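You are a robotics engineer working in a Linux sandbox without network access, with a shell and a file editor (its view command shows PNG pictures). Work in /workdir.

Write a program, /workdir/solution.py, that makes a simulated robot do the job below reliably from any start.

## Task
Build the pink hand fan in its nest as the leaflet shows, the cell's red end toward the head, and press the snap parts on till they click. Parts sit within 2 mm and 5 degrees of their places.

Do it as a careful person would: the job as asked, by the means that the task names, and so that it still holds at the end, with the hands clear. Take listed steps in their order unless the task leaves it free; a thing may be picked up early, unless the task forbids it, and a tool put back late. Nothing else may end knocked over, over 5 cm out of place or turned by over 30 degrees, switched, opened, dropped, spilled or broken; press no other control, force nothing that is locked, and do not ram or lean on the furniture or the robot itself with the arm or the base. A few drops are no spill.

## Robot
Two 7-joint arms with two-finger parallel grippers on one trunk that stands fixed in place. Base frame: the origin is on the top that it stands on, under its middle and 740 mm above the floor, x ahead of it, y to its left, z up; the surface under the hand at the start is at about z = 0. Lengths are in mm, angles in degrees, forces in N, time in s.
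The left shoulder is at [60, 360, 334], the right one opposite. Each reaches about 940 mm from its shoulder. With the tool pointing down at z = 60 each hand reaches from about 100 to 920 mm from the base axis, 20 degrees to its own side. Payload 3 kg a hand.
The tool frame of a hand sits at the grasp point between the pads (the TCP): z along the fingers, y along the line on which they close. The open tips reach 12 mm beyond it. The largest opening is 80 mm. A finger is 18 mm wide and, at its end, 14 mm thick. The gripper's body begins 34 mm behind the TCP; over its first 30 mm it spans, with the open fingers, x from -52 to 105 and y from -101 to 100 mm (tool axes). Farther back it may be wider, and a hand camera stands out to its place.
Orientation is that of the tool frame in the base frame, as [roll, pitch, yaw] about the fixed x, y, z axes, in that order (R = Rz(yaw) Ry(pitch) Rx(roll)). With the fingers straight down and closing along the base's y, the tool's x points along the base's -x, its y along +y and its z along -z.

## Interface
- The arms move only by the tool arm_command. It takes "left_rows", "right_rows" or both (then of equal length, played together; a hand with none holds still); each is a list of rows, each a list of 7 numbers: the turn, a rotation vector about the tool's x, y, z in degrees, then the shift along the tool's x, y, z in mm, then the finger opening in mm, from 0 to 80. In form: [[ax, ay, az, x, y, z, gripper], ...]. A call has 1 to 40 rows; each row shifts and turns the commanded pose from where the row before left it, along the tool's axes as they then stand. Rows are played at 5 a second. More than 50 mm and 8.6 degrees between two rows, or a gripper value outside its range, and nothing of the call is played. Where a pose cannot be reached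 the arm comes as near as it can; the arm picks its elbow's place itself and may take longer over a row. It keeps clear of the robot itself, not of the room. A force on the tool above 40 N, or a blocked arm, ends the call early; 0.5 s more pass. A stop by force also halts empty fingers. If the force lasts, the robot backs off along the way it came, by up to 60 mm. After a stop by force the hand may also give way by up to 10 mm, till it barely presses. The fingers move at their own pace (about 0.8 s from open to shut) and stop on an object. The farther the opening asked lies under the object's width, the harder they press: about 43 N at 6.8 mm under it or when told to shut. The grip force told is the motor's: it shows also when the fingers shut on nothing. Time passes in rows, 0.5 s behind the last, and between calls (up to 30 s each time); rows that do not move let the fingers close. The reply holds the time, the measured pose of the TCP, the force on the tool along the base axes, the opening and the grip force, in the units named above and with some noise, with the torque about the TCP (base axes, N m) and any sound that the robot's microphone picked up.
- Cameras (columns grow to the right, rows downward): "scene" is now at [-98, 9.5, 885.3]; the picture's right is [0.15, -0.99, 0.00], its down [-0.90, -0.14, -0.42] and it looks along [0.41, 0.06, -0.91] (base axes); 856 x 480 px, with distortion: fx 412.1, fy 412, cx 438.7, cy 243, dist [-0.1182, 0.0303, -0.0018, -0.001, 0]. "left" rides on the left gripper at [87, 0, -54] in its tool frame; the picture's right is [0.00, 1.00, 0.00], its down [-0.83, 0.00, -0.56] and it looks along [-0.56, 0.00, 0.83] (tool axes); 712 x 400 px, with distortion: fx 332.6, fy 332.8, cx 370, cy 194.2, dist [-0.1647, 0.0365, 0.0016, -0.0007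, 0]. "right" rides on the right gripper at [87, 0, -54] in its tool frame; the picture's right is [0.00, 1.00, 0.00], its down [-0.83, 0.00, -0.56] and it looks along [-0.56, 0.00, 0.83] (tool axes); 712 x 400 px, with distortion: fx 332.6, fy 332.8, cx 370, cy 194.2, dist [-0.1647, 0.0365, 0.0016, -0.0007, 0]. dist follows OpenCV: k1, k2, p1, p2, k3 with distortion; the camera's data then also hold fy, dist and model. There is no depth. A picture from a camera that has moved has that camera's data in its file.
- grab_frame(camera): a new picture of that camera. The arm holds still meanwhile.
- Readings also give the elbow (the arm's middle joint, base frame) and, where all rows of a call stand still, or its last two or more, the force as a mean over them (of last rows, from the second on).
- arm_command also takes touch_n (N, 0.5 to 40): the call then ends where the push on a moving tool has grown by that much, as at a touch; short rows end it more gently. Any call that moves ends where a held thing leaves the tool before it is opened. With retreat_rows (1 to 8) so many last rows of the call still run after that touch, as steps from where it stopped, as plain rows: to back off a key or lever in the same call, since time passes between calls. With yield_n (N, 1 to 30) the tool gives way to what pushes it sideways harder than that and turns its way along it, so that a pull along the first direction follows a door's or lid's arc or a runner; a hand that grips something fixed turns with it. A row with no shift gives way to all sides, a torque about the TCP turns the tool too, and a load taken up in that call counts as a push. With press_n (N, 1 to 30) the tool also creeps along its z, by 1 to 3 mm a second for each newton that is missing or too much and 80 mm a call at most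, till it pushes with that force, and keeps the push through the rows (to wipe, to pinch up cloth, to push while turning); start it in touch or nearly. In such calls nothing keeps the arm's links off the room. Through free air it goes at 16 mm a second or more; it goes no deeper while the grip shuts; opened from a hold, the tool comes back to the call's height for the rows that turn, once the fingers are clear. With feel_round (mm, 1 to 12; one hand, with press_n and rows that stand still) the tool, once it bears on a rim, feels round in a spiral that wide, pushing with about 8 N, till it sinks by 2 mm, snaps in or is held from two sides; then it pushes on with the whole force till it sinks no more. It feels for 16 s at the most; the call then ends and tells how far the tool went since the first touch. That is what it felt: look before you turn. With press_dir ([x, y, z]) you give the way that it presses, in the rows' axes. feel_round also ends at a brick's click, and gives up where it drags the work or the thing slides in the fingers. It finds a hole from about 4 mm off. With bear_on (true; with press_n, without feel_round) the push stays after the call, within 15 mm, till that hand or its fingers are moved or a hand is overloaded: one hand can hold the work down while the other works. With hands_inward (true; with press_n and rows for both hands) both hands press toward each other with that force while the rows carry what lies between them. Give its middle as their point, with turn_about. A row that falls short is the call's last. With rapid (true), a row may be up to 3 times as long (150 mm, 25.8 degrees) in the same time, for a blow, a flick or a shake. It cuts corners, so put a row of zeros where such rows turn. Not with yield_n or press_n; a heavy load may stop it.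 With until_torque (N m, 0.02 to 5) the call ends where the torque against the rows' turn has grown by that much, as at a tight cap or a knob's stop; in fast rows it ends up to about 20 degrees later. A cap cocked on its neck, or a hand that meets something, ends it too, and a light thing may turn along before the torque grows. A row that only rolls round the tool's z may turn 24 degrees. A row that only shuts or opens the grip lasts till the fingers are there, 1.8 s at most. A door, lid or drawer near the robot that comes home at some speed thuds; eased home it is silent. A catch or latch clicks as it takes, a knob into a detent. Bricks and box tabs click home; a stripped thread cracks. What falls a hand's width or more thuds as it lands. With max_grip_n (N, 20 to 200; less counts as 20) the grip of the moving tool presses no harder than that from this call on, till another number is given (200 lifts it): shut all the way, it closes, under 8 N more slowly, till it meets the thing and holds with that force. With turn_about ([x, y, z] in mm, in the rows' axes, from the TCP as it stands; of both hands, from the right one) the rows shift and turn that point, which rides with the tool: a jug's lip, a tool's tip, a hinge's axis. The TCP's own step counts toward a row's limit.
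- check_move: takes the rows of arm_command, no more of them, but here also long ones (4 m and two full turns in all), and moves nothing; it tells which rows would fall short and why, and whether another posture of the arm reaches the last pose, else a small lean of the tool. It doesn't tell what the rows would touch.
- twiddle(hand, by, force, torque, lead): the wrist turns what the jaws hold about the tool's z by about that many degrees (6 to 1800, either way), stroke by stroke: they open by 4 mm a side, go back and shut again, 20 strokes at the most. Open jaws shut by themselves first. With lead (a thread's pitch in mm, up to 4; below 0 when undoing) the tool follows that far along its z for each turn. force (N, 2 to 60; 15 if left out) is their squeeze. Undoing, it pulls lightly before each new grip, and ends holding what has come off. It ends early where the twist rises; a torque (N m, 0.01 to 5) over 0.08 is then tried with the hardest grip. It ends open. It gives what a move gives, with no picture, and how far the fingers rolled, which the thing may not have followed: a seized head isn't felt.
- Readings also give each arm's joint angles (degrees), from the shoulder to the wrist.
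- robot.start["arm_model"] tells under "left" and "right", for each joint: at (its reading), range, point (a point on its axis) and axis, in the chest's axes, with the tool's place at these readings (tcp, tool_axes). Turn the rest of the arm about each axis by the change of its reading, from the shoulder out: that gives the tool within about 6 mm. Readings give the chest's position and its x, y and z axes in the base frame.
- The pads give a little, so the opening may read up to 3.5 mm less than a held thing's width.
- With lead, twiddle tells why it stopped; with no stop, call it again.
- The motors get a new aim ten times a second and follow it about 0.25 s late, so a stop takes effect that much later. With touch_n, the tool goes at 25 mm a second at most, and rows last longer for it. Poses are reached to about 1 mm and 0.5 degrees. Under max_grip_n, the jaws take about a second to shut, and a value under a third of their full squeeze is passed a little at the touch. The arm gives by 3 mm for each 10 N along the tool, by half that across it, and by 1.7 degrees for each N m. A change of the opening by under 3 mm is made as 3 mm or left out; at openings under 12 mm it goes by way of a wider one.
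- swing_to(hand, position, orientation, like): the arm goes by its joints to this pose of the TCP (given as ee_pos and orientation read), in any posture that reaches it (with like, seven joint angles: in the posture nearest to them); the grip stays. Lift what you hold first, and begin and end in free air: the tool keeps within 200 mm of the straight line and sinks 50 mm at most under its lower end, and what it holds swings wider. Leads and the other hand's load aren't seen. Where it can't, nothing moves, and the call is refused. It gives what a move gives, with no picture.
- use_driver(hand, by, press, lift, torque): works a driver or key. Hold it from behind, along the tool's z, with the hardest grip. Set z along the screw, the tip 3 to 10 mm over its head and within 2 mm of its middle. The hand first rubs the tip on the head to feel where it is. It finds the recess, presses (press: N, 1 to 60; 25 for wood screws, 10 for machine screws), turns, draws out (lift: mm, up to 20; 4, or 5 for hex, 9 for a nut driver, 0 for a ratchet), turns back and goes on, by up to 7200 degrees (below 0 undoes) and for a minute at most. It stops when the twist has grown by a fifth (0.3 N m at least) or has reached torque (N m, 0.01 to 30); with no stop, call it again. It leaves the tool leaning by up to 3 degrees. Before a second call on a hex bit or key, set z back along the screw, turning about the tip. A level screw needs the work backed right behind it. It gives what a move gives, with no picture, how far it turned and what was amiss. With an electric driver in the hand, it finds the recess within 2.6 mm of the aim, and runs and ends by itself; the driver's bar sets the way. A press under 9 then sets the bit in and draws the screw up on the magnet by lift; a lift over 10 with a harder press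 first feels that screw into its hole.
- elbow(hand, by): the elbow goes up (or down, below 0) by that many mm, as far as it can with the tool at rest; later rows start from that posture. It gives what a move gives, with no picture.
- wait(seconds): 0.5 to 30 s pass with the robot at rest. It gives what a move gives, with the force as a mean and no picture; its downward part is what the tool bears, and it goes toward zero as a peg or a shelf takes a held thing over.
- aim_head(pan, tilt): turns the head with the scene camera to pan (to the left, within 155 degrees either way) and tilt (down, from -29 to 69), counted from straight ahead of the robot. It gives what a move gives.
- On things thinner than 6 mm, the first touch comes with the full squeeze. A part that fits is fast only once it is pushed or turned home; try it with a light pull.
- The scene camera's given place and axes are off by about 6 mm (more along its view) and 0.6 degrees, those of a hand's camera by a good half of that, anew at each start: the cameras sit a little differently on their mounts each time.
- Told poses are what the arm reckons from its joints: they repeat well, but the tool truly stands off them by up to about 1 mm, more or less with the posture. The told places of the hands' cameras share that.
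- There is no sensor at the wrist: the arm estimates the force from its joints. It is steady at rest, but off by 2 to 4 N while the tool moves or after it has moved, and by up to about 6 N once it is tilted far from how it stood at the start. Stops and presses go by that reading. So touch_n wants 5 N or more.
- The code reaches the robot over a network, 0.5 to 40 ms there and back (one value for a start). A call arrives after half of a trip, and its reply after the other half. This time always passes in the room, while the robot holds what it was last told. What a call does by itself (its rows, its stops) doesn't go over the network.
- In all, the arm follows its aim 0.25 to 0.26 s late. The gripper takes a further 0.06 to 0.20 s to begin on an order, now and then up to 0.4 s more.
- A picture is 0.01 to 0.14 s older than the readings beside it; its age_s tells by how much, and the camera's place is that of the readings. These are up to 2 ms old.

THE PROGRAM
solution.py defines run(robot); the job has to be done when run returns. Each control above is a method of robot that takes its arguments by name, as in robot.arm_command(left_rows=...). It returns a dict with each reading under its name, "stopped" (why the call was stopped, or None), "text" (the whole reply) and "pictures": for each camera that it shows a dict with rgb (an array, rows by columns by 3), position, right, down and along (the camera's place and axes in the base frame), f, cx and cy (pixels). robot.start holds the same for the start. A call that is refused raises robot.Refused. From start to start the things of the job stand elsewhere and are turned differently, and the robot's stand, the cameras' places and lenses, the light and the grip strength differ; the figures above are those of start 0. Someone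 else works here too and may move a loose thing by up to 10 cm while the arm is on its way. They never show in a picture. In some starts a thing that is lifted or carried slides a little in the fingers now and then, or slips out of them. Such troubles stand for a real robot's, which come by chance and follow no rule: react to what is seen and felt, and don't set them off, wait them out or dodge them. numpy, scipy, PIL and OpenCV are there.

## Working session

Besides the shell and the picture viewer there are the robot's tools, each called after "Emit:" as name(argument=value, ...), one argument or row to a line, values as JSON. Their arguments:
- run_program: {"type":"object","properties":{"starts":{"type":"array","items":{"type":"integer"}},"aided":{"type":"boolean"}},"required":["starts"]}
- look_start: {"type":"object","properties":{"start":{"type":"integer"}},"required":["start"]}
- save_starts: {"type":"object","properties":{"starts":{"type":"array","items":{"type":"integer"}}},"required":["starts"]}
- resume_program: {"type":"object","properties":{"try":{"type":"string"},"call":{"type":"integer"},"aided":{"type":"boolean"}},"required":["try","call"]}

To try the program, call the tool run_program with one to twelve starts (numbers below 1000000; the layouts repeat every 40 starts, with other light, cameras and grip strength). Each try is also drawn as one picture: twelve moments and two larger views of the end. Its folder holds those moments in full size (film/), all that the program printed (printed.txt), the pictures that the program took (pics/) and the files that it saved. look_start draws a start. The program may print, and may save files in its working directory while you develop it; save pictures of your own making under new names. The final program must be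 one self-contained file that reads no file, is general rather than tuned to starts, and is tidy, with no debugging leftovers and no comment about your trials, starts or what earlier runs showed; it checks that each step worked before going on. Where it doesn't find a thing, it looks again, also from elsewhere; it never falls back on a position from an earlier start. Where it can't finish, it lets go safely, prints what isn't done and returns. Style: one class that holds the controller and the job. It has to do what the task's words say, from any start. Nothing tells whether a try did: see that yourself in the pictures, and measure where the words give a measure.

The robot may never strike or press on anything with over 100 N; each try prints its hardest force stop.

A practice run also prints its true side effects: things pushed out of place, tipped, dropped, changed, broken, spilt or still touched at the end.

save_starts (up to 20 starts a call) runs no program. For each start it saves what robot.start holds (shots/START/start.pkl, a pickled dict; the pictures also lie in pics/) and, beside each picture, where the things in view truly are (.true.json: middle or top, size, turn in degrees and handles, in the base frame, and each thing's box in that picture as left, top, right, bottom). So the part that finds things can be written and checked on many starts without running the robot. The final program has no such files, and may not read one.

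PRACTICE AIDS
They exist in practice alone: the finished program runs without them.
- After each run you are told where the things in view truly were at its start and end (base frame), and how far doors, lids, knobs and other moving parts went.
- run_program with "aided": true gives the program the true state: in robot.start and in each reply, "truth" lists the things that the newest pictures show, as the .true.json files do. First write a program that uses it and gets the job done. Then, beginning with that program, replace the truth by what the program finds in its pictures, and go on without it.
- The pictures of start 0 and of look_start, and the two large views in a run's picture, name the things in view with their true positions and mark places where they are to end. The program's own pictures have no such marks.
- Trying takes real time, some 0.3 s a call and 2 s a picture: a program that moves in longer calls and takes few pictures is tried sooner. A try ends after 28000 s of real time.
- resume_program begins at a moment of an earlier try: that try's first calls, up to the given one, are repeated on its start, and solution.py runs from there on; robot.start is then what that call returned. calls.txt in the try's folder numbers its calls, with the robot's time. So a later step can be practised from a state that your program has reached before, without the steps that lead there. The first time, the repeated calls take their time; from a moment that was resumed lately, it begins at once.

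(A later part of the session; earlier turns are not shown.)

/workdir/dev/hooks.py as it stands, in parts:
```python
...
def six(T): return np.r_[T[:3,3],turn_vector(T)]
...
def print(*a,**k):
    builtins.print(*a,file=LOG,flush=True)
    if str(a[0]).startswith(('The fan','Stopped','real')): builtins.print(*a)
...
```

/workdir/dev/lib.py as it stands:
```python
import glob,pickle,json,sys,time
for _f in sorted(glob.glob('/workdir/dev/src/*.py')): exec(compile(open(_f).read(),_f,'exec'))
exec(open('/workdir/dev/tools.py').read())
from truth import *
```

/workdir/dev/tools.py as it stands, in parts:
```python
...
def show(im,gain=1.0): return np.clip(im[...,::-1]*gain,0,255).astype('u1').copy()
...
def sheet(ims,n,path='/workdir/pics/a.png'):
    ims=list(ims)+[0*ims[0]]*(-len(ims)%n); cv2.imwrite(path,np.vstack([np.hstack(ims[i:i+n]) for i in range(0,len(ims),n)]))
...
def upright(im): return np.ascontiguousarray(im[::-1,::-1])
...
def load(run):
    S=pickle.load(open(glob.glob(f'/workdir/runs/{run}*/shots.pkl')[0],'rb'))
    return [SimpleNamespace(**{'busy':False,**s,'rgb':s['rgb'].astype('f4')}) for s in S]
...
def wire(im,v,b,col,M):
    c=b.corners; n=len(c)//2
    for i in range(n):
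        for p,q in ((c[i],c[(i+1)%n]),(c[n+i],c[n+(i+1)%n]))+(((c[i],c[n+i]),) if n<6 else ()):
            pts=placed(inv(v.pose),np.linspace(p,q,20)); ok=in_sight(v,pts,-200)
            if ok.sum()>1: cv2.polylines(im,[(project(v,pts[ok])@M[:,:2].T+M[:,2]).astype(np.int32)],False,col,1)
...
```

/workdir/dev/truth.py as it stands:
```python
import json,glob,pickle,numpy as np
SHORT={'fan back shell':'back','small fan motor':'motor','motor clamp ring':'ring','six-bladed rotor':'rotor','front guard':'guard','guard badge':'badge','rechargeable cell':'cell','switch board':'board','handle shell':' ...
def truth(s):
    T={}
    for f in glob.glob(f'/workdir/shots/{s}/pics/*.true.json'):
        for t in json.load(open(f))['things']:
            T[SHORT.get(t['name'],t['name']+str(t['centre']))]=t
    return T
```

```bash
cd /workdir; cat dev/src/70_calib.py; cat dev/hooks.py
```

```text
class FanBuilder(FanBuilder):  #JOIN
    def is_hidden(self, point, tool):
        """Whether something in the room stands between a point and the camera of a hand at this pose."""
        return clearance(np.linspace(placed(tool, EYE), point, 30), 3.0, self.room).min() < 0

    def view_from(self, side, point, distance, yaws):
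        """Aims a hand's camera at a point from the easiest of some directions and returns its view, or None."""
        bodies, in_tool, options = self.obstacles(), self.tool_balls(side), []
        for yaw in yaws:
            tool = shift(*point, yaw) @ DOWN @ shift(*-(EYE + distance * GAZE))
            posture, cost = self.posture_for(side, [tool], bodies, in_tool)
            options.append((posture, cost - 30 * (yaw == yaws[0]) + 500 * self.is_hidden(point, tool)))
        for posture, _ in sorted(options, key=lambda option: option[1])[:3]:
            if posture is not None and self.take_turn(side) and self.travel(side, posture):
                return self.snap(side)
        return None

    def find_nest(self, view, near, radius):
        """The pose of the nest in a view, or None. Its plate sets the camera's white balance."""
        fits = [fit_pose([view], self.station(), pose @ flip, [5, 5, 5, 0.1, 0.1, 3], (8, 5, 3, 2.5))
                for _, pose in spot(view, "nest", near, radius, 2)
                for flip in (np.eye(4), shift(-120, yaw=180))]
        fit = max(fits, key=lambda fit: fit.count)
        if fit.share < 0.4 or fit.count < 100:
            return None
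        spots = np.array([[(x, y, PLATE) for x in range(-170, 50, 6) for y in (-60, -52, -44, -36, 36, 60)]])
        colours, seen = top_view(view, placed(fit.pose, spots))
        plate = np.median(colours[seen], 0)
        self.gains[view.camera] = self.gains[view.camera] * plate[1] / plate
        return fit.pose

    def find_room(self, view):
        """Places the leaflet, the next station's leaflet, and a wall at the mat's far edge and at its left one."""
        yaws = yaw_of(self.nest) + np.arange(-9, 10, 3)
        self.leaflet = match(view, LOOKS["leaflet"], placed(self.nest, (140, 0, 0)), 100, yaws)[0][1]
        colours, seen = top_view(view, map_points(0))
        mat = cv2.erode((is_mat(colours) & seen).astype(np.uint8), np.ones((9, 9))) > 0
        far, left = placed(inv(self.nest), map_points(0)[mat]).max(0)[:2]
        walls = [prism(oblong(far, 2000, -2000, 2000), 0, 1500), prism(oblong(-2000, 2000, left, 2000), 0, 1500)]
        leaflets = posed(self.leaflet, [solid(tent(5))]) + posed(self.nest @ shift(100, -900), [solid(tent(25))])
        self.room = ROBOT_BODY + posed(self.nest, walls) + leaflets

    def get_bearings(self):
        """Finds the nest and the room with the scene camera, which looks round if it must."""
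        view, (pan, tilt) = self.view_of("scene", self.robot.start["pictures"]["scene"]), (0, 60)
        for aside in (0, 25, -25, 50, -50, None):
            pose = self.find_nest(view, (380, 150, 0), 420)
            if pose is not None:
                self.nest = shift(*pose[:2, 3], 0, yaw_of(pose))
                self.find_room(view)
                return self.carve(view)
            if aside is not None:
                for side in SIDES:
                    self.glide(side, shift(-30, 0, 50) @ self.tool(side))
                self.call("aim_head", pan=pan + aside, tilt=tilt)
                view = self.snap("scene")
        raise RuntimeError("the nest was not found")

    def rise(self, side):
        """Lifts a hand above the leaflet's top edge; fingers that are close to its sheet first follow its slope."""
        fingers = finger_balls(self.opening[side])
        if clearance(placed(self.tool(side), fingers[:, :3]), fingers[:, 3], posed(self.leaflet, [solid(tent(0))])).min() < 35:
            self.glide(side, shift(*self.leaflet[:3, :3] @ (14, 0, 40)) @ self.tool(side), 5, touch_n=7)
        if self.tool(side)[2, 3] < 320:
            self.glide(side, shift(z=330 - self.tool(side)[2, 3]) @ self.tool(side))

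    def calibrate(self, side):
        """Finds how a hand's camera sits on its mount from views of the nest from several sides."""
        nest, views = self.nest, []
        for x, distance, yaws in ((-55, 250, (0, 30, -30)), (10, 165, (-90, -60, -30)), (-130, 165, (-90, -60, -120)),
                                  (-130, 165, (90, 60, 120)), (10, 165, (90, 60, 30))):
            view = self.view_from(side, placed(nest, (x, 0, PLATE)), distance, yaws)
            if view and not views:
                seen = self.find_nest(view, nest[:3, 3], 50)
                nest = nest if seen is None else shift(*seen[:2, 3], 0, yaw_of(nest))
            views += [view] if view else []
        if len(views) < 3:
            return
        cameras = [inv(view.pose) @ nest for view in views]

        def poses_for(numbers):
            return [inv(nudge(numbers[:6])) @ camera @ nudge(numbers[6:12]) @ shift(*offset)
                    for camera, offset in zip(cameras, numbers[12:].reshape(-1, 3))]

        spread = np.r_[5, 5, 5, 0.5, 0.5, 0.5, 8, 8, 0.02, 0.01, 0.01, 2, np.full(3 * len(views), 0.06)]
        numbers, share, _ = fit_edges(views, NEST, poses_for, spread, (24, 16, 10, 6, 4, 3, 2.5, 2.5))
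        if share > 0.5:
            self.mount[side] = self.mount[side] @ nudge(numbers[:6])
            self.nest = self.nest_for[side] = nest @ nudge(numbers[6:12])

    # ------------------------------------------------------------ finding the parts

    def carve(self, view):
        """Adds what a view shows of bare mat and known things to the map of where nothing unknown stands."""
        points = map_points(0)
        colours, seen = top_view(view, points)
        if view.camera in SIDES:
            seen &= norm(points - view.pose[:3, 3], axis=-1) < 3 * view.pose[2, 3]
        self.flat |= seen & (is_mat(colours) | silhouette(view, self.known_bodies(), 12))
        unknown = cv2.morphologyEx((~self.flat).astype(np.uint8), cv2.MORPH_OPEN, np.ones((5, 5)))
        self.clutter = CELL * cv2.distanceTransform(1 - unknown, cv2.DIST_L2, 5)

    def note_parts(self, view, names, near, radius):
        """Enters the things that a view shows by their colours."""
        view = SimpleNamespace(**vars(view))
        leaflet = posed(inv(view.pose) @ self.leaflet, [solid(tent(8))])
        view.covers = view.covers + leaflet * bool((leaflet[0].corners[:, 2] > 0.5 * norm(leaflet[0].corners, axis=1)).all())
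        for name in names:
            taken = [] if name in PARTS and PARTS[name].rides else self.known_bodies()
            centre = np.concatenate([body.corners for body in MODELS[name]]).mean(0) * (1, 1, 0) + (0, 0, 2)
            options = [(score * 0.6 ** sum(other == name and norm(place - pose[:3, 3]) < 25 for other, place in self.misled),
                        pose) for score, pose in spot(view, name, near, radius)
                       if clearance(placed(pose, centre)[None], 0.0, taken + self.room)[0] > 0]
            score, pose = max(options, key=lambda option: option[0], default=(0, None))
            if score > (PARTS[name].least if name in PARTS else 0.6):
                self.places[name] = pose

    def survey(self):
        """Looks over the table with both arms parked, and starts a new list and map of what lies on it."""
        for side in SIDES:
            self.park(side)
        view = self.snap("scene")
        seen = self.find_nest(view, self.nest[:3, 3], 50)
        if seen is not None and self.nest_for:
            self.mount["scene"] = self.mount["scene"] @ inv(view.pose) @ self.nest @ inv(seen) @ view.pose
        view = self.view_of("scene", self.state["pictures"]["scene"])
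        self.find_room(view)
        self.places, self.flat = {}, footprints()
        wanted = ["back shell", "front guard", "rotor", "badge", "handle shell", "cell rest", "clamp ring", "motor",
                  "push button", "cell", "switch board"]
        self.note_parts(view, [name for name in wanted if name not in self.built], placed(self.nest, (-110, 0, 0)), 520)
        self.carve(view)

    def search(self, name):
        """Looks for a part that is not on the list: with the scene camera, then from above with the hands."""
        self.survey()
        spots = [placed(self.nest, (x, y, 0)) for x in (-330, -130, 60) for y in (-400, -150, 150, 400)]
        while name not in self.places and spots:
            hidden = map_points(0)[~self.flat][::20]
            point = spots.pop(int(np.argmax([(norm(hidden - point, axis=1) < 130).sum() for point in spots])))
            for side in sorted(self.nest_for, key=lambda side: abs(norm((point - SHOULDER[side])[:2]) - 450)):
                view = self.view_from(side, point, 300, range(0, 360, 45))
                if view:
                    missing = [other for other in PARTS if other not in self.places and other not in self.built]
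                    self.note_parts(view, missing, point, 260)
                    self.carve(view)
                    break
        if name not in self.places and any(other == name for other, _ in self.misled):
            self.misled = [entry for entry in self.misled if entry[0] != name]
            self.survey()
        return name in self.places

    def fit_part(self, view, name, guess):
        """Fits a part's edges from a rough pose: flat on the mat or, where that suits them better, raised or leaning."""
        model, yaw = MODELS[name], 6 if name in TURNS else 0.01
        guesses = [guess @ shift(yaw=angle) for angle in range(0, 360, {"handle shell": 180, "switch board": 90}.get(name, 360))]
        flat = max((fit_pose([view], model, shift(*start[:2, 3], 0, yaw_of(start)), [5, 5, 0.02, 0.01, 0.01, yaw],
                             (*first, 5, 3, 2.5)) for start in guesses for first in ((8,), (20, 12, 8))),
                   key=lambda fit: fit.count)
        if flat.share > 0.75 and not PARTS[name].rides:
            return flat
        toward = (view.pose[:3, 3] - guess[:3, 3]) / view.pose[2, 3]
        leans = [np.eye(4), turn(1, 18), turn(1, -18)] + [turn(0, 18), turn(0, -18)] * (name != "cell")
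        spread = [5, 5, 5, 0.01 if name == "cell" else 10, 10, yaw]
        free = max((fit_pose([view], model, shift(*toward * rise) @ start @ lean, spread, (12, 8, 5, 3, 2.5, 2.5))
                    for start in (flat.pose, *guesses) for rise in (0, 10) for lean in leans), key=lambda fit: fit.count)
        askew = free.pose[2, 3] > 2 or tilt_of(free.pose) > 6
        return free if askew and free.count > 1.1 * flat.count else flat

    def examine(self, view, name):
        """Measures a part, and the things round it, in a hand's view. A part that isn't there leaves the list.

        Tells whether the measure is sure: a good fit, or one that bears out what was believed.
        """
        believed, sure = self.places.pop(name), False
        for other, pose in self.places.items():
            if tilt_of(pose) < 1 and in_sight(view, placed(inv(view.pose), pose[:3, 3]), 20):
                fit = fit_pose([view], MODELS[other], pose, [4, 4, 0.02, 0.01, 0.01, 3 if other in TURNS else 0.01])
                if fit.share > 0.6 and fit.count > 25:
                    self.places[other] = fit.pose
        for score, guess in spot(view, name, believed[:3, 3] * (1, 1, 0), 130, 2):
            fit = self.fit_part(view, name, guess) if score > 0.6 * PARTS[name].least else None
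            if fit and fit.share > 0.5 and fit.count > 20:
                self.places[name], change = fit.pose, inv(believed) @ fit.pose
                turned = abs(wrapped(yaw_of(change), 360 if name == "handle shell" else TURNS.get(name, (1,))[0]))
                sure = fit.share > 0.7 or (norm(change[:3, 3]) < 3 and max(turned, tilt_of(change)) < 6)
                break
        else:
            self.misled.append((name, believed[:3, 3]))
        self.carve(view)
        return sure
import pickle,time,traceback
np.set_printoptions(suppress=True,linewidth=200,precision=2)
def six(T): return np.r_[T[:3,3],turn_vector(T)]
TN={'fan back shell':'back shell','small fan motor':'motor','motor clamp ring':'clamp ring','six-bladed rotor':'rotor','front guard':'front guard','guard badge':'badge','rechargeable cell':'cell','switch board':'switch board','handle shell':'handle shell','push button':'push button','hand fan leaflet':'leaflet','cell rest':'cell rest'}
import builtins
LOG=open('log.txt','w')
def print(*a,**k):
    builtins.print(*a,file=LOG,flush=True)
    if str(a[0]).startswith(('The fan','Stopped','real')): builtins.print(*a)
FOLLOW=[]; follow0=follow
def follow(*a):
    r=follow0(*a); FOLLOW.append(r.max()); return r
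class Dev(FanBuilder):
    def __init__(s,robot):
        super().__init__(robot); s.shots=[]; s.truth={}; s.note(robot.start); s.tag=''; s.n=0; s.pressing=False; s.log=None
    def note(s,r):
        for t in r.get('truth') or []: s.truth[TN.get(t['name'],t['name'])]=t
    def call(s,c,**a):
        try: r=super().call(c,**a)
        except s.robot.Refused as e:
            print('  REFUSED',c,a.get('hand'),np.round(a.get('position',0)),np.round(s.joints(a['hand'])).astype(int).tolist() if 'hand' in a else '',np.round(a.get('like',0)).astype(int).tolist(),str(e)[:30]); raise
        s.note(r); s.n+=1
        if c=='swing_to' and (r['stopped'] or np.abs(s.joints(a['hand'])-a['like']).max()>8): print('  swing',a['hand'],np.round(a['position']),np.round(a['like']),np.round(s.joints(a['hand'])-a['like']),r['stopped'])
        if s.pressing and c=='arm_command': side=[k for k in SIDES if k+'_rows' in a][0]; s.plog.append('%.1f/%.0f'%((s.tool(side)-s.goal)[2,3],s.force(side)[2]))
        if r.get('heard') and not s.pressing: print('  HEARD',r['heard'],s.n)
        if r.get('stopped') and 'as much as was asked' not in r['stopped']: print('  STOP',s.n,c,r['stopped'][:200])
        if 'feel_round' in a: print('  FEEL',r['stopped'])
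        return r
    def snap(s,cam):
        v=super().snap(cam); d=dict(vars(v)); d['rgb']=np.clip(v.rgb,0,255).astype('u1'); d['tag']=s.tag; d['mount']=s.mount[cam]
        if cam in SIDES: d['tool']=s.tool(cam); d['w']=s.state[cam+'_grip_width']
        d.update(truth=dict(s.truth),nest=s.nest,fan=s.fan,built=list(s.built),places=dict(s.places),held=s.held and {k:v for k,v in vars(s.held).items() if k!='view'},time=s.state['time'],flat=np.packbits(s.flat),room=[solid(b.corners) for b in s.room],leaflet=s.leaflet,nest_for=dict(s.nest_for),joints={k:s.joints(k) for k in SIDES}); s.shots.append(d); return v
    def route(s,side,goal,refused):
        t=time.process_time(); p=super().route(side,goal,refused); t=time.process_time()-t
        if p is None or len(p)>2 or t>1: print('  route',side,np.round(tool_at(side,goal)[:3,3]),None if p is None else len(p),len(refused),round(t,1))
        return p
    def calibrate(s,side):
        s.tag='nest'; super().calibrate(side); print('calib',side,six(s.mount[side]),six(s.nest_for[side])[[0,1,5]] if side in s.nest_for else None,s.gains[side],s.state['time'])
    def survey(s):
        s.tag='scene'; super().survey(); print('survey',s.n,' '.join(f'{n.split()[-1]}({p[0,3]:.0f},{p[1,3]:.0f})' for n,p in s.places.items()))
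    def search(s,n):
        print(' search',n); r=super().search(n); print(' search ->',r); return r
    def install(s,n): print('=====',n,s.n,s.state['time']); super().install(n)
    def hover_over(s,n,f):
        s.tag='hover '+n; return super().hover_over(n,f)
    def choose_grip(s,n,f,leaning=True):
        t=time.process_time(); g=super().choose_grip(n,f,leaning)
        if not leaning: print(' handy?',n,np.round(s.places[n][:2,3]),round(yaw_of(s.places[n])),g and (g.side,round(g.cost),g.direct)); return g
        print(' grip',n,None if g is None else (g.side,round(g.cost),'direct' if g.direct else 'aside',g.opening,round(yaw_of(g.tool@DOWN)),round(tilt_of(g.tool@DOWN)),'drawn' if g.drawn is not None else '','blind' if g.blind else '',g.sweep or '',np.round(g.posture).astype(int).tolist()),round(time.process_time()-t,1)); return g
    def fit_part(s,v,n,g):
        f=super().fit_part(v,n,g); print(' fit',n,six(f.pose)[:3],round(yaw_of(f.pose)),'tilt',round(tilt_of(f.pose)),round(f.share,2),f.count); return f
    def examine(s,v,n):
        r=super().examine(v,n)
        if not r: print(' unsure',n,n in s.places)
        return r
    def take(s,n,g):
        r=super().take(n,g); print(' take',r,s.n,s.state[g.side+'_grip_width'],s.state[g.side+'_finger_force']); return r
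    def measure_grip(s,g,v):
        s.shots[-1]['tag']='gripped '+s.held.name; was=s.held.pose; super().measure_grip(g,v); print(' gripped',six(s.held.pose@inv(was))[[0,1,2,5]],s.rel())
    def rel(s):
        t=s.truth.get(s.held.name)
        return t and ('TRUE',placed(inv(s.tool(s.held.side)),t['centre']).round(1).tolist(),t['tilt'],round(wrapped(t['yaw']+90-yaw_of(s.tool(s.held.side)@DOWN),180)))
    def glide(s,side,goal,step=20.0,**o):
        r=super().glide(side,goal,step,**o)
        if s.log is not None: s.log.append((s.tool(side)-goal)[:3,3].round(1).tolist())
        return r
    def follow_slide(s,v):
        r=super().follow_slide(v); print(' slide',r,six(s.held.pose@inv(s.held.gripped))[[0,2,4]],np.round(FOLLOW[-4:],2),s.rel()); return r
    def fit_fan(s,v):
        p=super().fit_fan(v); print(' fan',six(inv(s.nest_for[v.camera])@p@inv(s.fan))[[0,1,2,5]],six(s.fan)[[0,1,5]]); return p
    def lower(s,side,goal,*o):
        s.log=[]; h=super().lower(side,goal,*o); s.goal=goal; print(' lower',round(h,1),s.log[-3:],s.force(side),s.n); s.log=None; return h
    def press(s,side,limit,lowest,rest):
        n=s.n; s.plog=[]; s.pressing=True; super().press(side,limit,lowest,rest); s.pressing=False; print(' press',s.clicked,' '.join(s.plog),(s.tool(side)-s.goal)[:2,3])
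    def insert(s):
        s.tag='over '+s.held.name; n=s.held.name; r=super().insert()
        t=s.truth.get(n); print(' insert',r,t and (t['centre'],t['foot_top_z'],t['yaw'],t['tilt'])); return r
    def move_aside(s,n,**k): print('--- move aside',n,k); return super().move_aside(n,**k)
    def put_aside(s):
        n=s.held.name; s.tag='aside '+n; r=super().put_aside(); print(' aside',n,r,six(s.places[n])[[0,1,5]] if n in s.places else None); return r
def run(robot):
    x=Dev(robot); t=time.time()
    try: x.build()
    finally: pickle.dump(x.shots,open('shots.pkl','wb')); print('real',round(time.time()-t),'cpu',round(time.process_time()))
```

```bash
cd /workdir; dev/tl 027 125 "===== rotor" 70 220; echo ......; dev/tl 027 124 "===== front guard" 40 220; echo .....; dev/tl 027 180 "^survey" 3 250;  dev/tl 027 180 "===== push" 40 220
```

```text
===== rotor 161 257.1
 grip rotor ('right', 31, 'direct', 40, -17, 0, '', '', '', [42, 18, 1, 141, -1, 21, 61]) 1.1
 fit rotor [407.68 -30.18  -0.  ] 24 tilt 0 0.78 154
 grip rotor ('right', 30, 'direct', 40, -16, 0, '', '', '', [44, 18, -1, 141, 1, 21, 59]) 0.6
 gripped [-0.01 -0.01  0.   -0.05] ('TRUE', [0.4, -0.5, 13.7], 0, -79)
 take True 174 24.2 36.2
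  swing right [413. 330. 101.] [63. 59.  0. 61. -0. 60. 43.] [-10. -19.   0.  38.   0. -18.   8.] stopped (right hand): the held thing left the tool; the commanded pose is now the measured one
  STOP 175 swing_to stopped (right hand): the held thing left the tool; the commanded pose is now the measured one
 insert False ([457.0, 168.0, 7.0], [0.0, 14.0], 13.0, 0)
 grip rotor ('right', 39, 'direct', 40, 3, 0, '', '', '', [53, 41, 0, 99, 0, 40, 51]) 0.3
 fit rotor [457.12 167.64  -0.  ] 42 tilt 0 0.78 156
 grip rotor ('right', 37, 'direct', 40, 2, 0, '', '', '', [53, 40, 0, 101, 0, 39, 51]) 0.3
 gripped [-0.01  0.01  0.   -0.23] ('TRUE', [-0.1, -0.2, 13.8], 0, -79)
 take True 188 24.2 36.3
 insert False ([413.0, 331.0, 72.0], [65.0, 79.0], 31.0, 0)
 grip rotor None 4.4
  swing right [397. 158. 463.] [52. 11.  6. 85. -1. 84. 43.] [ 10.  48.  -4. -25.   0. -24.   1.] stopped (right hand): the held thing left the tool; the commanded pose is now the measured one
  STOP 190 swing_to stopped (right hand): the held thing left the tool; the commanded pose is now the measured one
 fit rotor [444.26 321.02  11.94] 27 tilt 7 0.24 46
 fit rotor [427.34 318.37  12.23] 12 tilt 34 0.24 47
 unsure rotor False
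 search rotor
survey 197 guard(377,730) badge(115,90) shell(473,604) rest(287,166) button(423,234) cell(125,6) board(345,66)
survey 243 guard(377,730) badge(115,90) shell(471,602) rest(287,166) button(423,234) cell(125,6) board(343,66)
 search -> False
--- move aside cell {}
 grip cell ('right', 87, 'aside', 33.0, -170, 0, '', '', '', [76, 9, 1, 159, 0, 12, -113]) 2.5
 fit cell [123.92   5.84   0.  ] -171 tilt 0 0.99 108
 grip cell ('right', 26, 'aside', 33.0, -171, 0, '', '', '', [74, 9, 2, 159, -2, 12, -111]) 1.9
 take True 255 16.5 35.8
 handy? cell [238.  30.] 180 ('right', 63, np.True_)
 lower 0.2 [[-0.4, -0.1, 0.1], [-0.4, -0.1, -0.0], [-0.1, 0.6, 8.2]] [ 0.1 -1.2  2.1] 261
 aside cell True [237.4   30.69 179.79]
 search rotor
survey 266 guard(377,730) badge(115,90) shell(471,602) rest(287,166) button(423,234) cell(239,36) board(345,66)
 search -> False
--- move aside switch board {}
 grip switch board ('left', 30, 'aside', 27, -47, 0, '', '', '', [46, 12, 0, 154, 0, 14, -1]) 0.1
 fit switch board [342.92  66.55  -0.  ] 140 tilt 0 0.95 74
 grip switch board ('left', 4, 'aside', 27, -40, 0, '', '', '', [44, 12, 2, 154, -1, 14, 7]) 0.1
 take True 322 11.0 35.5
 handy? switch board [387.   5.] 135 ('right', 99, np.True_)
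 lower 1.9 [[-0.2, -0.2, 0.3], [-0.3, -0.3, 0.6], [-0.3, -0.7, 9.9]] [-0.7  0.9  2.4] 328
 aside switch board True [387.15   4.07 134.95]
 search rotor
survey 332 guard(377,730) badge(115,90) shell(471,602) rest(287,166) button(423,236) cell(239,36) board(389,4)
  swing left [392. 730. 195.] [-38.   3. -10. 137.   1.  40. -49.] [-9.  0.  9.  0. -1. -0.  1.] None
 search -> False
Stopped: the rotor was not found. Not fitted: rotor, front guard, badge, cell, switch board, handle shell, push button.
real 642 cpu 100
......
===== front guard 226 344.2
 grip front guard ('left', 32, 'direct', 43, -40, 0, '', '', '', [5, 12, -3, 148, 2, 20, -39]) 0.3
  route left [505. 344.  87.] None 0 0.8
 grip front guard ('left', 35, 'direct', 43, -60, 0, '', '', '', [5, 12, -3, 148, 2, 20, -59]) 0.3
  route left [505. 344.  87.] 3 0 0.9
 unsure front guard False
 search front guard
survey 236 badge(259,-342) shell(45,192) rest(189,-134) button(353,-344) cell(117,158) board(317,-120)
  REFUSED swing_to left [ 241. -313.  194.] [16, -33, 12, 100, 0, 114, -5] [53, 37, 28, 90, -20, 58, -49] it found no way there; nothing
  REFUSED swing_to left [ 241. -313.  194.] [32, 2, 23, 95, -10, 86, -27] [53, 37, 28, 90, -20, 58, -49] it found no way there; nothing
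  REFUSED swing_to left [ 241. -313.  194.] [42, 20, 26, 92, -15, 72, -38] [53, 37, 28, 90, -20, 58, -49] it found no way there; nothing
  REFUSED swing_to left [ 241. -313.  194.] [46, 29, 28, 91, -18, 65, -43] [53, 37, 28, 90, -20, 58, -49] it found no way there; nothing
  REFUSED swing_to left [ 241. -313.  194.] [52, 32, 27, 89, -17, 64, -49] [53, 37, 28, 90, -20, 58, -49] it found no way there; nothing
  route right [ -99. -120.  194.] 3 0 0.6
  route right [ 373. -289.  194.] 3 0 0.4
survey 283 badge(259,-342) shell(45,192) rest(189,-134) button(353,-344) cell(117,158) board(317,-120)
 search -> False
--- move aside cell {}
 grip cell ('right', 48, 'aside', 33, 135, 0, '', '', '', [83, 23, 0, 133, 0, 24, -51]) 0.1
 fit cell [117.15 158.73  -0.  ] -45 tilt 0 0.82 90
 grip cell ('right', 2, 'aside', 33, 135, 0, '', '', '', [83, 23, 0, 132, 0, 24, -51]) 0.1
 take True 295 16.6 35.8
 handy? cell [213. 155.] -45 ('right', 79, np.True_)
 lower 0.0 [[-0.2, 0.3, 0.4], [0.2, -0.3, -0.1], [0.0, -0.5, 8.0]] [-0.3 -0.1  2. ] 301
 aside cell True [213.04 154.07 -44.94]
 search front guard
survey 306 badge(259,-342) shell(45,192) rest(189,-136) button(353,-344) cell(213,154) board(317,-120)
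  REFUSED swing_to left [ 241. -313.  194.] [12, -34, 14, 101, 1, 114, -7] [53, 37, 28, 90, -20, 58, -49] it found no way there; nothing
  REFUSED swing_to left [ 241. -313.  194.] [29, 2, 24, 95, -9, 86, -28] [53, 37, 28, 90, -20, 58, -49] it found no way there; nothing
  REFUSED swing_to left [ 241. -313.  194.] [40, 20, 26, 92, -15, 72, -38] [53, 37, 28, 90, -20, 58, -49] it found no way there; nothing
  REFUSED swing_to left [ 241. -313.  194.] [45, 29, 29, 92, -18, 65, -43] [53, 37, 28, 90, -20, 58, -49] it found no way there; nothing
  REFUSED swing_to left [ 241. -313.  194.] [51, 32, 28, 89, -17, 63, -48] [53, 37, 28, 90, -20, 58, -49] it found no way there; nothing
  route right [ -99. -120.  194.] None 0 2.2
 search -> False
--- move aside switch board {}
 grip switch board ('left', 94, 'aside', 27, -87, 0, '', '', '', [62, 26, 0, 128, 0, 26, -25]) 0.1
  route left [ 317. -120.   65.] 3 0 0.9
 fit switch board [ 315.97 -120.43    0.  ] -92 tilt 0 0.95 79
 grip switch board ('left', 13, 'aside', 27, -92, 0, '', '', '', [63, 26, -1, 128, 1, 26, -31]) 0.1
 take True 356 11.0 36.0
.....
survey 41 shell(377,146) guard(383,350) rotor(333,-388) badge(517,-298) shell(191,292) rest(237,-184) ring(381,-180) motor(117,-174) button(153,-296) cell(385,-250) board(343,-116)
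--- move aside cell {'only_if_askew': True}
 grip cell ('right', 59, 'aside', 33, 65, 0, '', '', '', [15, 5, 3, 165, -2, 9, -45]) 0.1
===== push button 392 540.4
 grip push button ('left', 826, 'aside', 79.0, -165, 28, 'drawn', '', -24.5, [73, 40, 1, 104, 41, 45, -123]) 1.1
 fit push button [ 153.1  -296.61    0.  ] 0 tilt 0 0.81 39
 grip push button ('left', 717, 'aside', 79.0, -176, 28, '', '', -24.5, [75, 43, -2, 98, 38, 53, -129]) 1.2
 take False 407 78.7 0.1
 grip push button ('left', 632, 'aside', 30.0, -136, 22, '', '', '', [46, 40, 31, 118, 2, 18, -69]) 1.9
 fit push button [ 107.58 -277.79    0.  ] 0 tilt 0 0.88 44
 grip push button None 0.7
Stopped: the push button can't be reached. Not fitted: push button.
real 663 cpu 81
```

```bash
cd /workdir; ls runs/027_start180 runs/027_start180/film; sed -n '395,412p' runs/027_start180/calls.txt | cut -c1-260; sed -n '186,192p' runs/027_start125/calls.txt | cut -c1-260; cat dev/tools.py | head -60
```

```text
runs/027_start180:
calls.txt
film
film.png
log.txt
pics
printed.txt
shots.pkl
solution.py

runs/027_start180/film:
00_0s.png
01_25s.png
02_51s.png
03_85s.png
04_109s.png
05_140s.png
06_185s.png
07_231s.png
08_286s.png
09_393s.png
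10_487s.png
11_582s.png
395 513.2 s arm_command
396 514.6 s arm_command
397 515.6 s wait
398 515.6 s grab_frame
399 516.8 s arm_command
400 517.7 s arm_command
401 522.2 s swing_to
402 525.2 s swing_to
403 526.2 s wait
404 526.2 s grab_frame
405 527.0 s check_move
406 527.7 s arm_command
407 529.0 s arm_command
408 530.1 s arm_command
409 531.2 s arm_command
410 533.6 s arm_command
411 534.3 s arm_command
412 535.0 s arm_command
186 278.6 s swing_to
187 279.6 s wait
188 279.6 s grab_frame
189 280.9 s arm_command
190 280.9 s check_move
191 282.3 s arm_command
192 284.0 s arm_command
np.set_printoptions(suppress=True,linewidth=200,precision=2)
def show(im,gain=1.0): return np.clip(im[...,::-1]*gain,0,255).astype('u1').copy()
def overlay(view,model,pose,size=400,reach=2.5,gain=1.0,pad=12):
    pc=inv(view.pose)@pose; point,pix,nrm,w=find_edges(view,model,pc,reach); q=project(view,placed(pc,point))
    if not len(q): return np.zeros((size,size,3),'u1')
    c=(q.max(0)+q.min(0))/2; r=(q.max(0)-q.min(0)).max()/2+pad; sc=size/(2*r)
    M=np.array([[-sc,0,size/2+sc*c[0]],[0,-sc,size/2+sc*c[1]]])
    im=cv2.warpAffine(show(view.rgb,gain),M,(size,size),flags=cv2.INTER_CUBIC)
    f=lambda u:tuple(int(round(v)) for v in M@[u[0],u[1],1])
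    for a,b,k in zip(q,pix,w):
        if k>0: cv2.line(im,f(a),f(b),(0,0,255),1)
        cv2.circle(im,f(a),1,(255,255,0) if k>.3 else (255,0,255),-1)
    return im
def sheet(ims,n,path='/workdir/pics/a.png'):
    ims=list(ims)+[0*ims[0]]*(-len(ims)%n); cv2.imwrite(path,np.vstack([np.hstack(ims[i:i+n]) for i in range(0,len(ims),n)]))
def six(T): return np.r_[T[:3,3],turn_vector(T)]
def startview(s,cam='scene',gain=1.3):
    d=pickle.load(open(f'/workdir/shots/{s}/start.pkl','rb')); p=d['pictures'][cam]
    R=Rotation.from_matrix(np.array([p['right'],p['down'],p['along']]).T).as_matrix()
    v=SimpleNamespace(camera=cam,pose=pose_of(p['position'],R),rgb=p['rgb'].astype('f4')*gain,focal=np.array([p['f'],p['fy']]),centre=np.array([p['cx'],p['cy']]),dist=p['dist'],covers=[],busy=False)
    if cam!='scene': v.covers=posed(inv(v.pose)@pose_of(d[cam+'_ee_pos'],Rotation.from_euler('xyz',d[cam+'_orientation'],degrees=True).as_matrix()),finger_bodies(80))
    return v
def upright(im): return np.ascontiguousarray(im[::-1,::-1])
NM={'back shell':'back','motor':'motor','clamp ring':'ring','rotor':'rotor','front guard':'guard','badge':'badge','cell':'cell','switch board':'board','handle shell':'handle','push button':'button','cell rest':'rest'}
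CX={'back shell':-60,'switch board':-4}
def load(run):
    S=pickle.load(open(glob.glob(f'/workdir/runs/{run}*/shots.pkl')[0],'rb'))
    return [SimpleNamespace(**{'busy':False,**s,'rgb':s['rgb'].astype('f4')}) for s in S]
def load_rigid(run):
    S=load(run)
    for side in SIDES:
        V=[v for v in S if v.camera==side]
        if len(V)<3: continue
        off=np.mean([(v.pose@inv(v.mount))[:3,3]-placed(v.tool,(86.6,0,-53.6)) for v in V],0)*(1,1,0)
        M=[inv(v.tool)@shift(*-off)@v.pose@inv(v.mount) for v in V]
        m=pose_of(np.mean([k[:3,3] for k in M],0),Rotation.from_matrix([k[:3,:3] for k in M]).mean().as_matrix())
        for v in V:
            v.pose=v.tool@m@v.mount; v.off=off; v.covers=posed(inv(v.pose)@v.tool,finger_bodies(v.w))
    return S
def wire(im,v,b,col,M):
    c=b.corners; n=len(c)//2
    for i in range(n):
        for p,q in ((c[i],c[(i+1)%n]),(c[n+i],c[n+(i+1)%n]))+(((c[i],c[n+i]),) if n<6 else ()):
            pts=placed(inv(v.pose),np.linspace(p,q,20)); ok=in_sight(v,pts,-200)
            if ok.sum()>1: cv2.polylines(im,[(project(v,pts[ok])@M[:,:2].T+M[:,2]).astype(np.int32)],False,col,1)
def crop(v,P,half,size,gain=1.2,bodies=()):
    p=placed(inv(v.pose),P); c=project(v,p); sc=size/(2*half*v.focal[0]/p[2])*(1 if v.camera=='scene' else -1)
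    M=np.array([[sc,0,size/2-sc*c[0]],[0,sc,size/2-sc*c[1]]]); im=cv2.warpAffine(show(v.rgb,gain),M,(size,size),flags=cv2.INTER_CUBIC)
    for b in bodies: wire(im,v,b,(0,255,255),M)
    return im
```

```bash
cd /workdir/dev; cat > x1.py <<'E'
from lib import *
S=load('027_start180')
V=[v for v in S if v.tag=='hover push button']
ims=[]
for v in V:
    print(v.time,v.camera,six(v.tool),v.w,v.truth['push button']['centre'])
    ims.append(cv2.resize(upright(show(v.rgb,1.2)),(712,400)))
S=load('027_start124')
V=[v for v in S if v.tag in('hover front guard','scene')]
for v in V[:4]: print(v.tag,v.time,v.camera)
v=[v for v in S if v.tag=='hover front guard'][0]
ims.append(cv2.resize(upright(show(v.rgb,1.2)),(712,400)))
v=[v for v in S if v.tag=='scene' and v.camera=='scene'][1]
print(v.truth['front guard'],six(v.leaflet),six(v.nest))
im=show(v.rgb,1.2)
for b in v.room[-4:]: wire(im,v,b,(0,255,255),np.eye(3)[:2])
ims.append(cv2.resize(im,(712,400)))
sheet(ims,2)
E
python x1.py
```

```text
552.2 left [ 180.3  -262.2    59.1   169.86   22.32  -42.37] 78.7 [152.0, -297.0, 5.0]
575.6 left [ 170.3  -254.4    60.7   156.74   63.07  -30.36] 30.3 [107.0, -278.0, 5.0]
scene 71.6 scene
hover front guard 354.7 left
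scene 358.7 scene
scene 367.7 left
{'name': 'front guard', 'centre': [588.0, 303.0, 16.0], 'size': [96.0, 96.0, 32.0], 'yaw': -177.0, 'tilt': 0, 'foot_top_z': [0.0, 32.0]} [424.99  29.43  -0.02   0.     0.    -0.02] [312.99  29.48  -0.    -0.01   0.01  -0.02]
```

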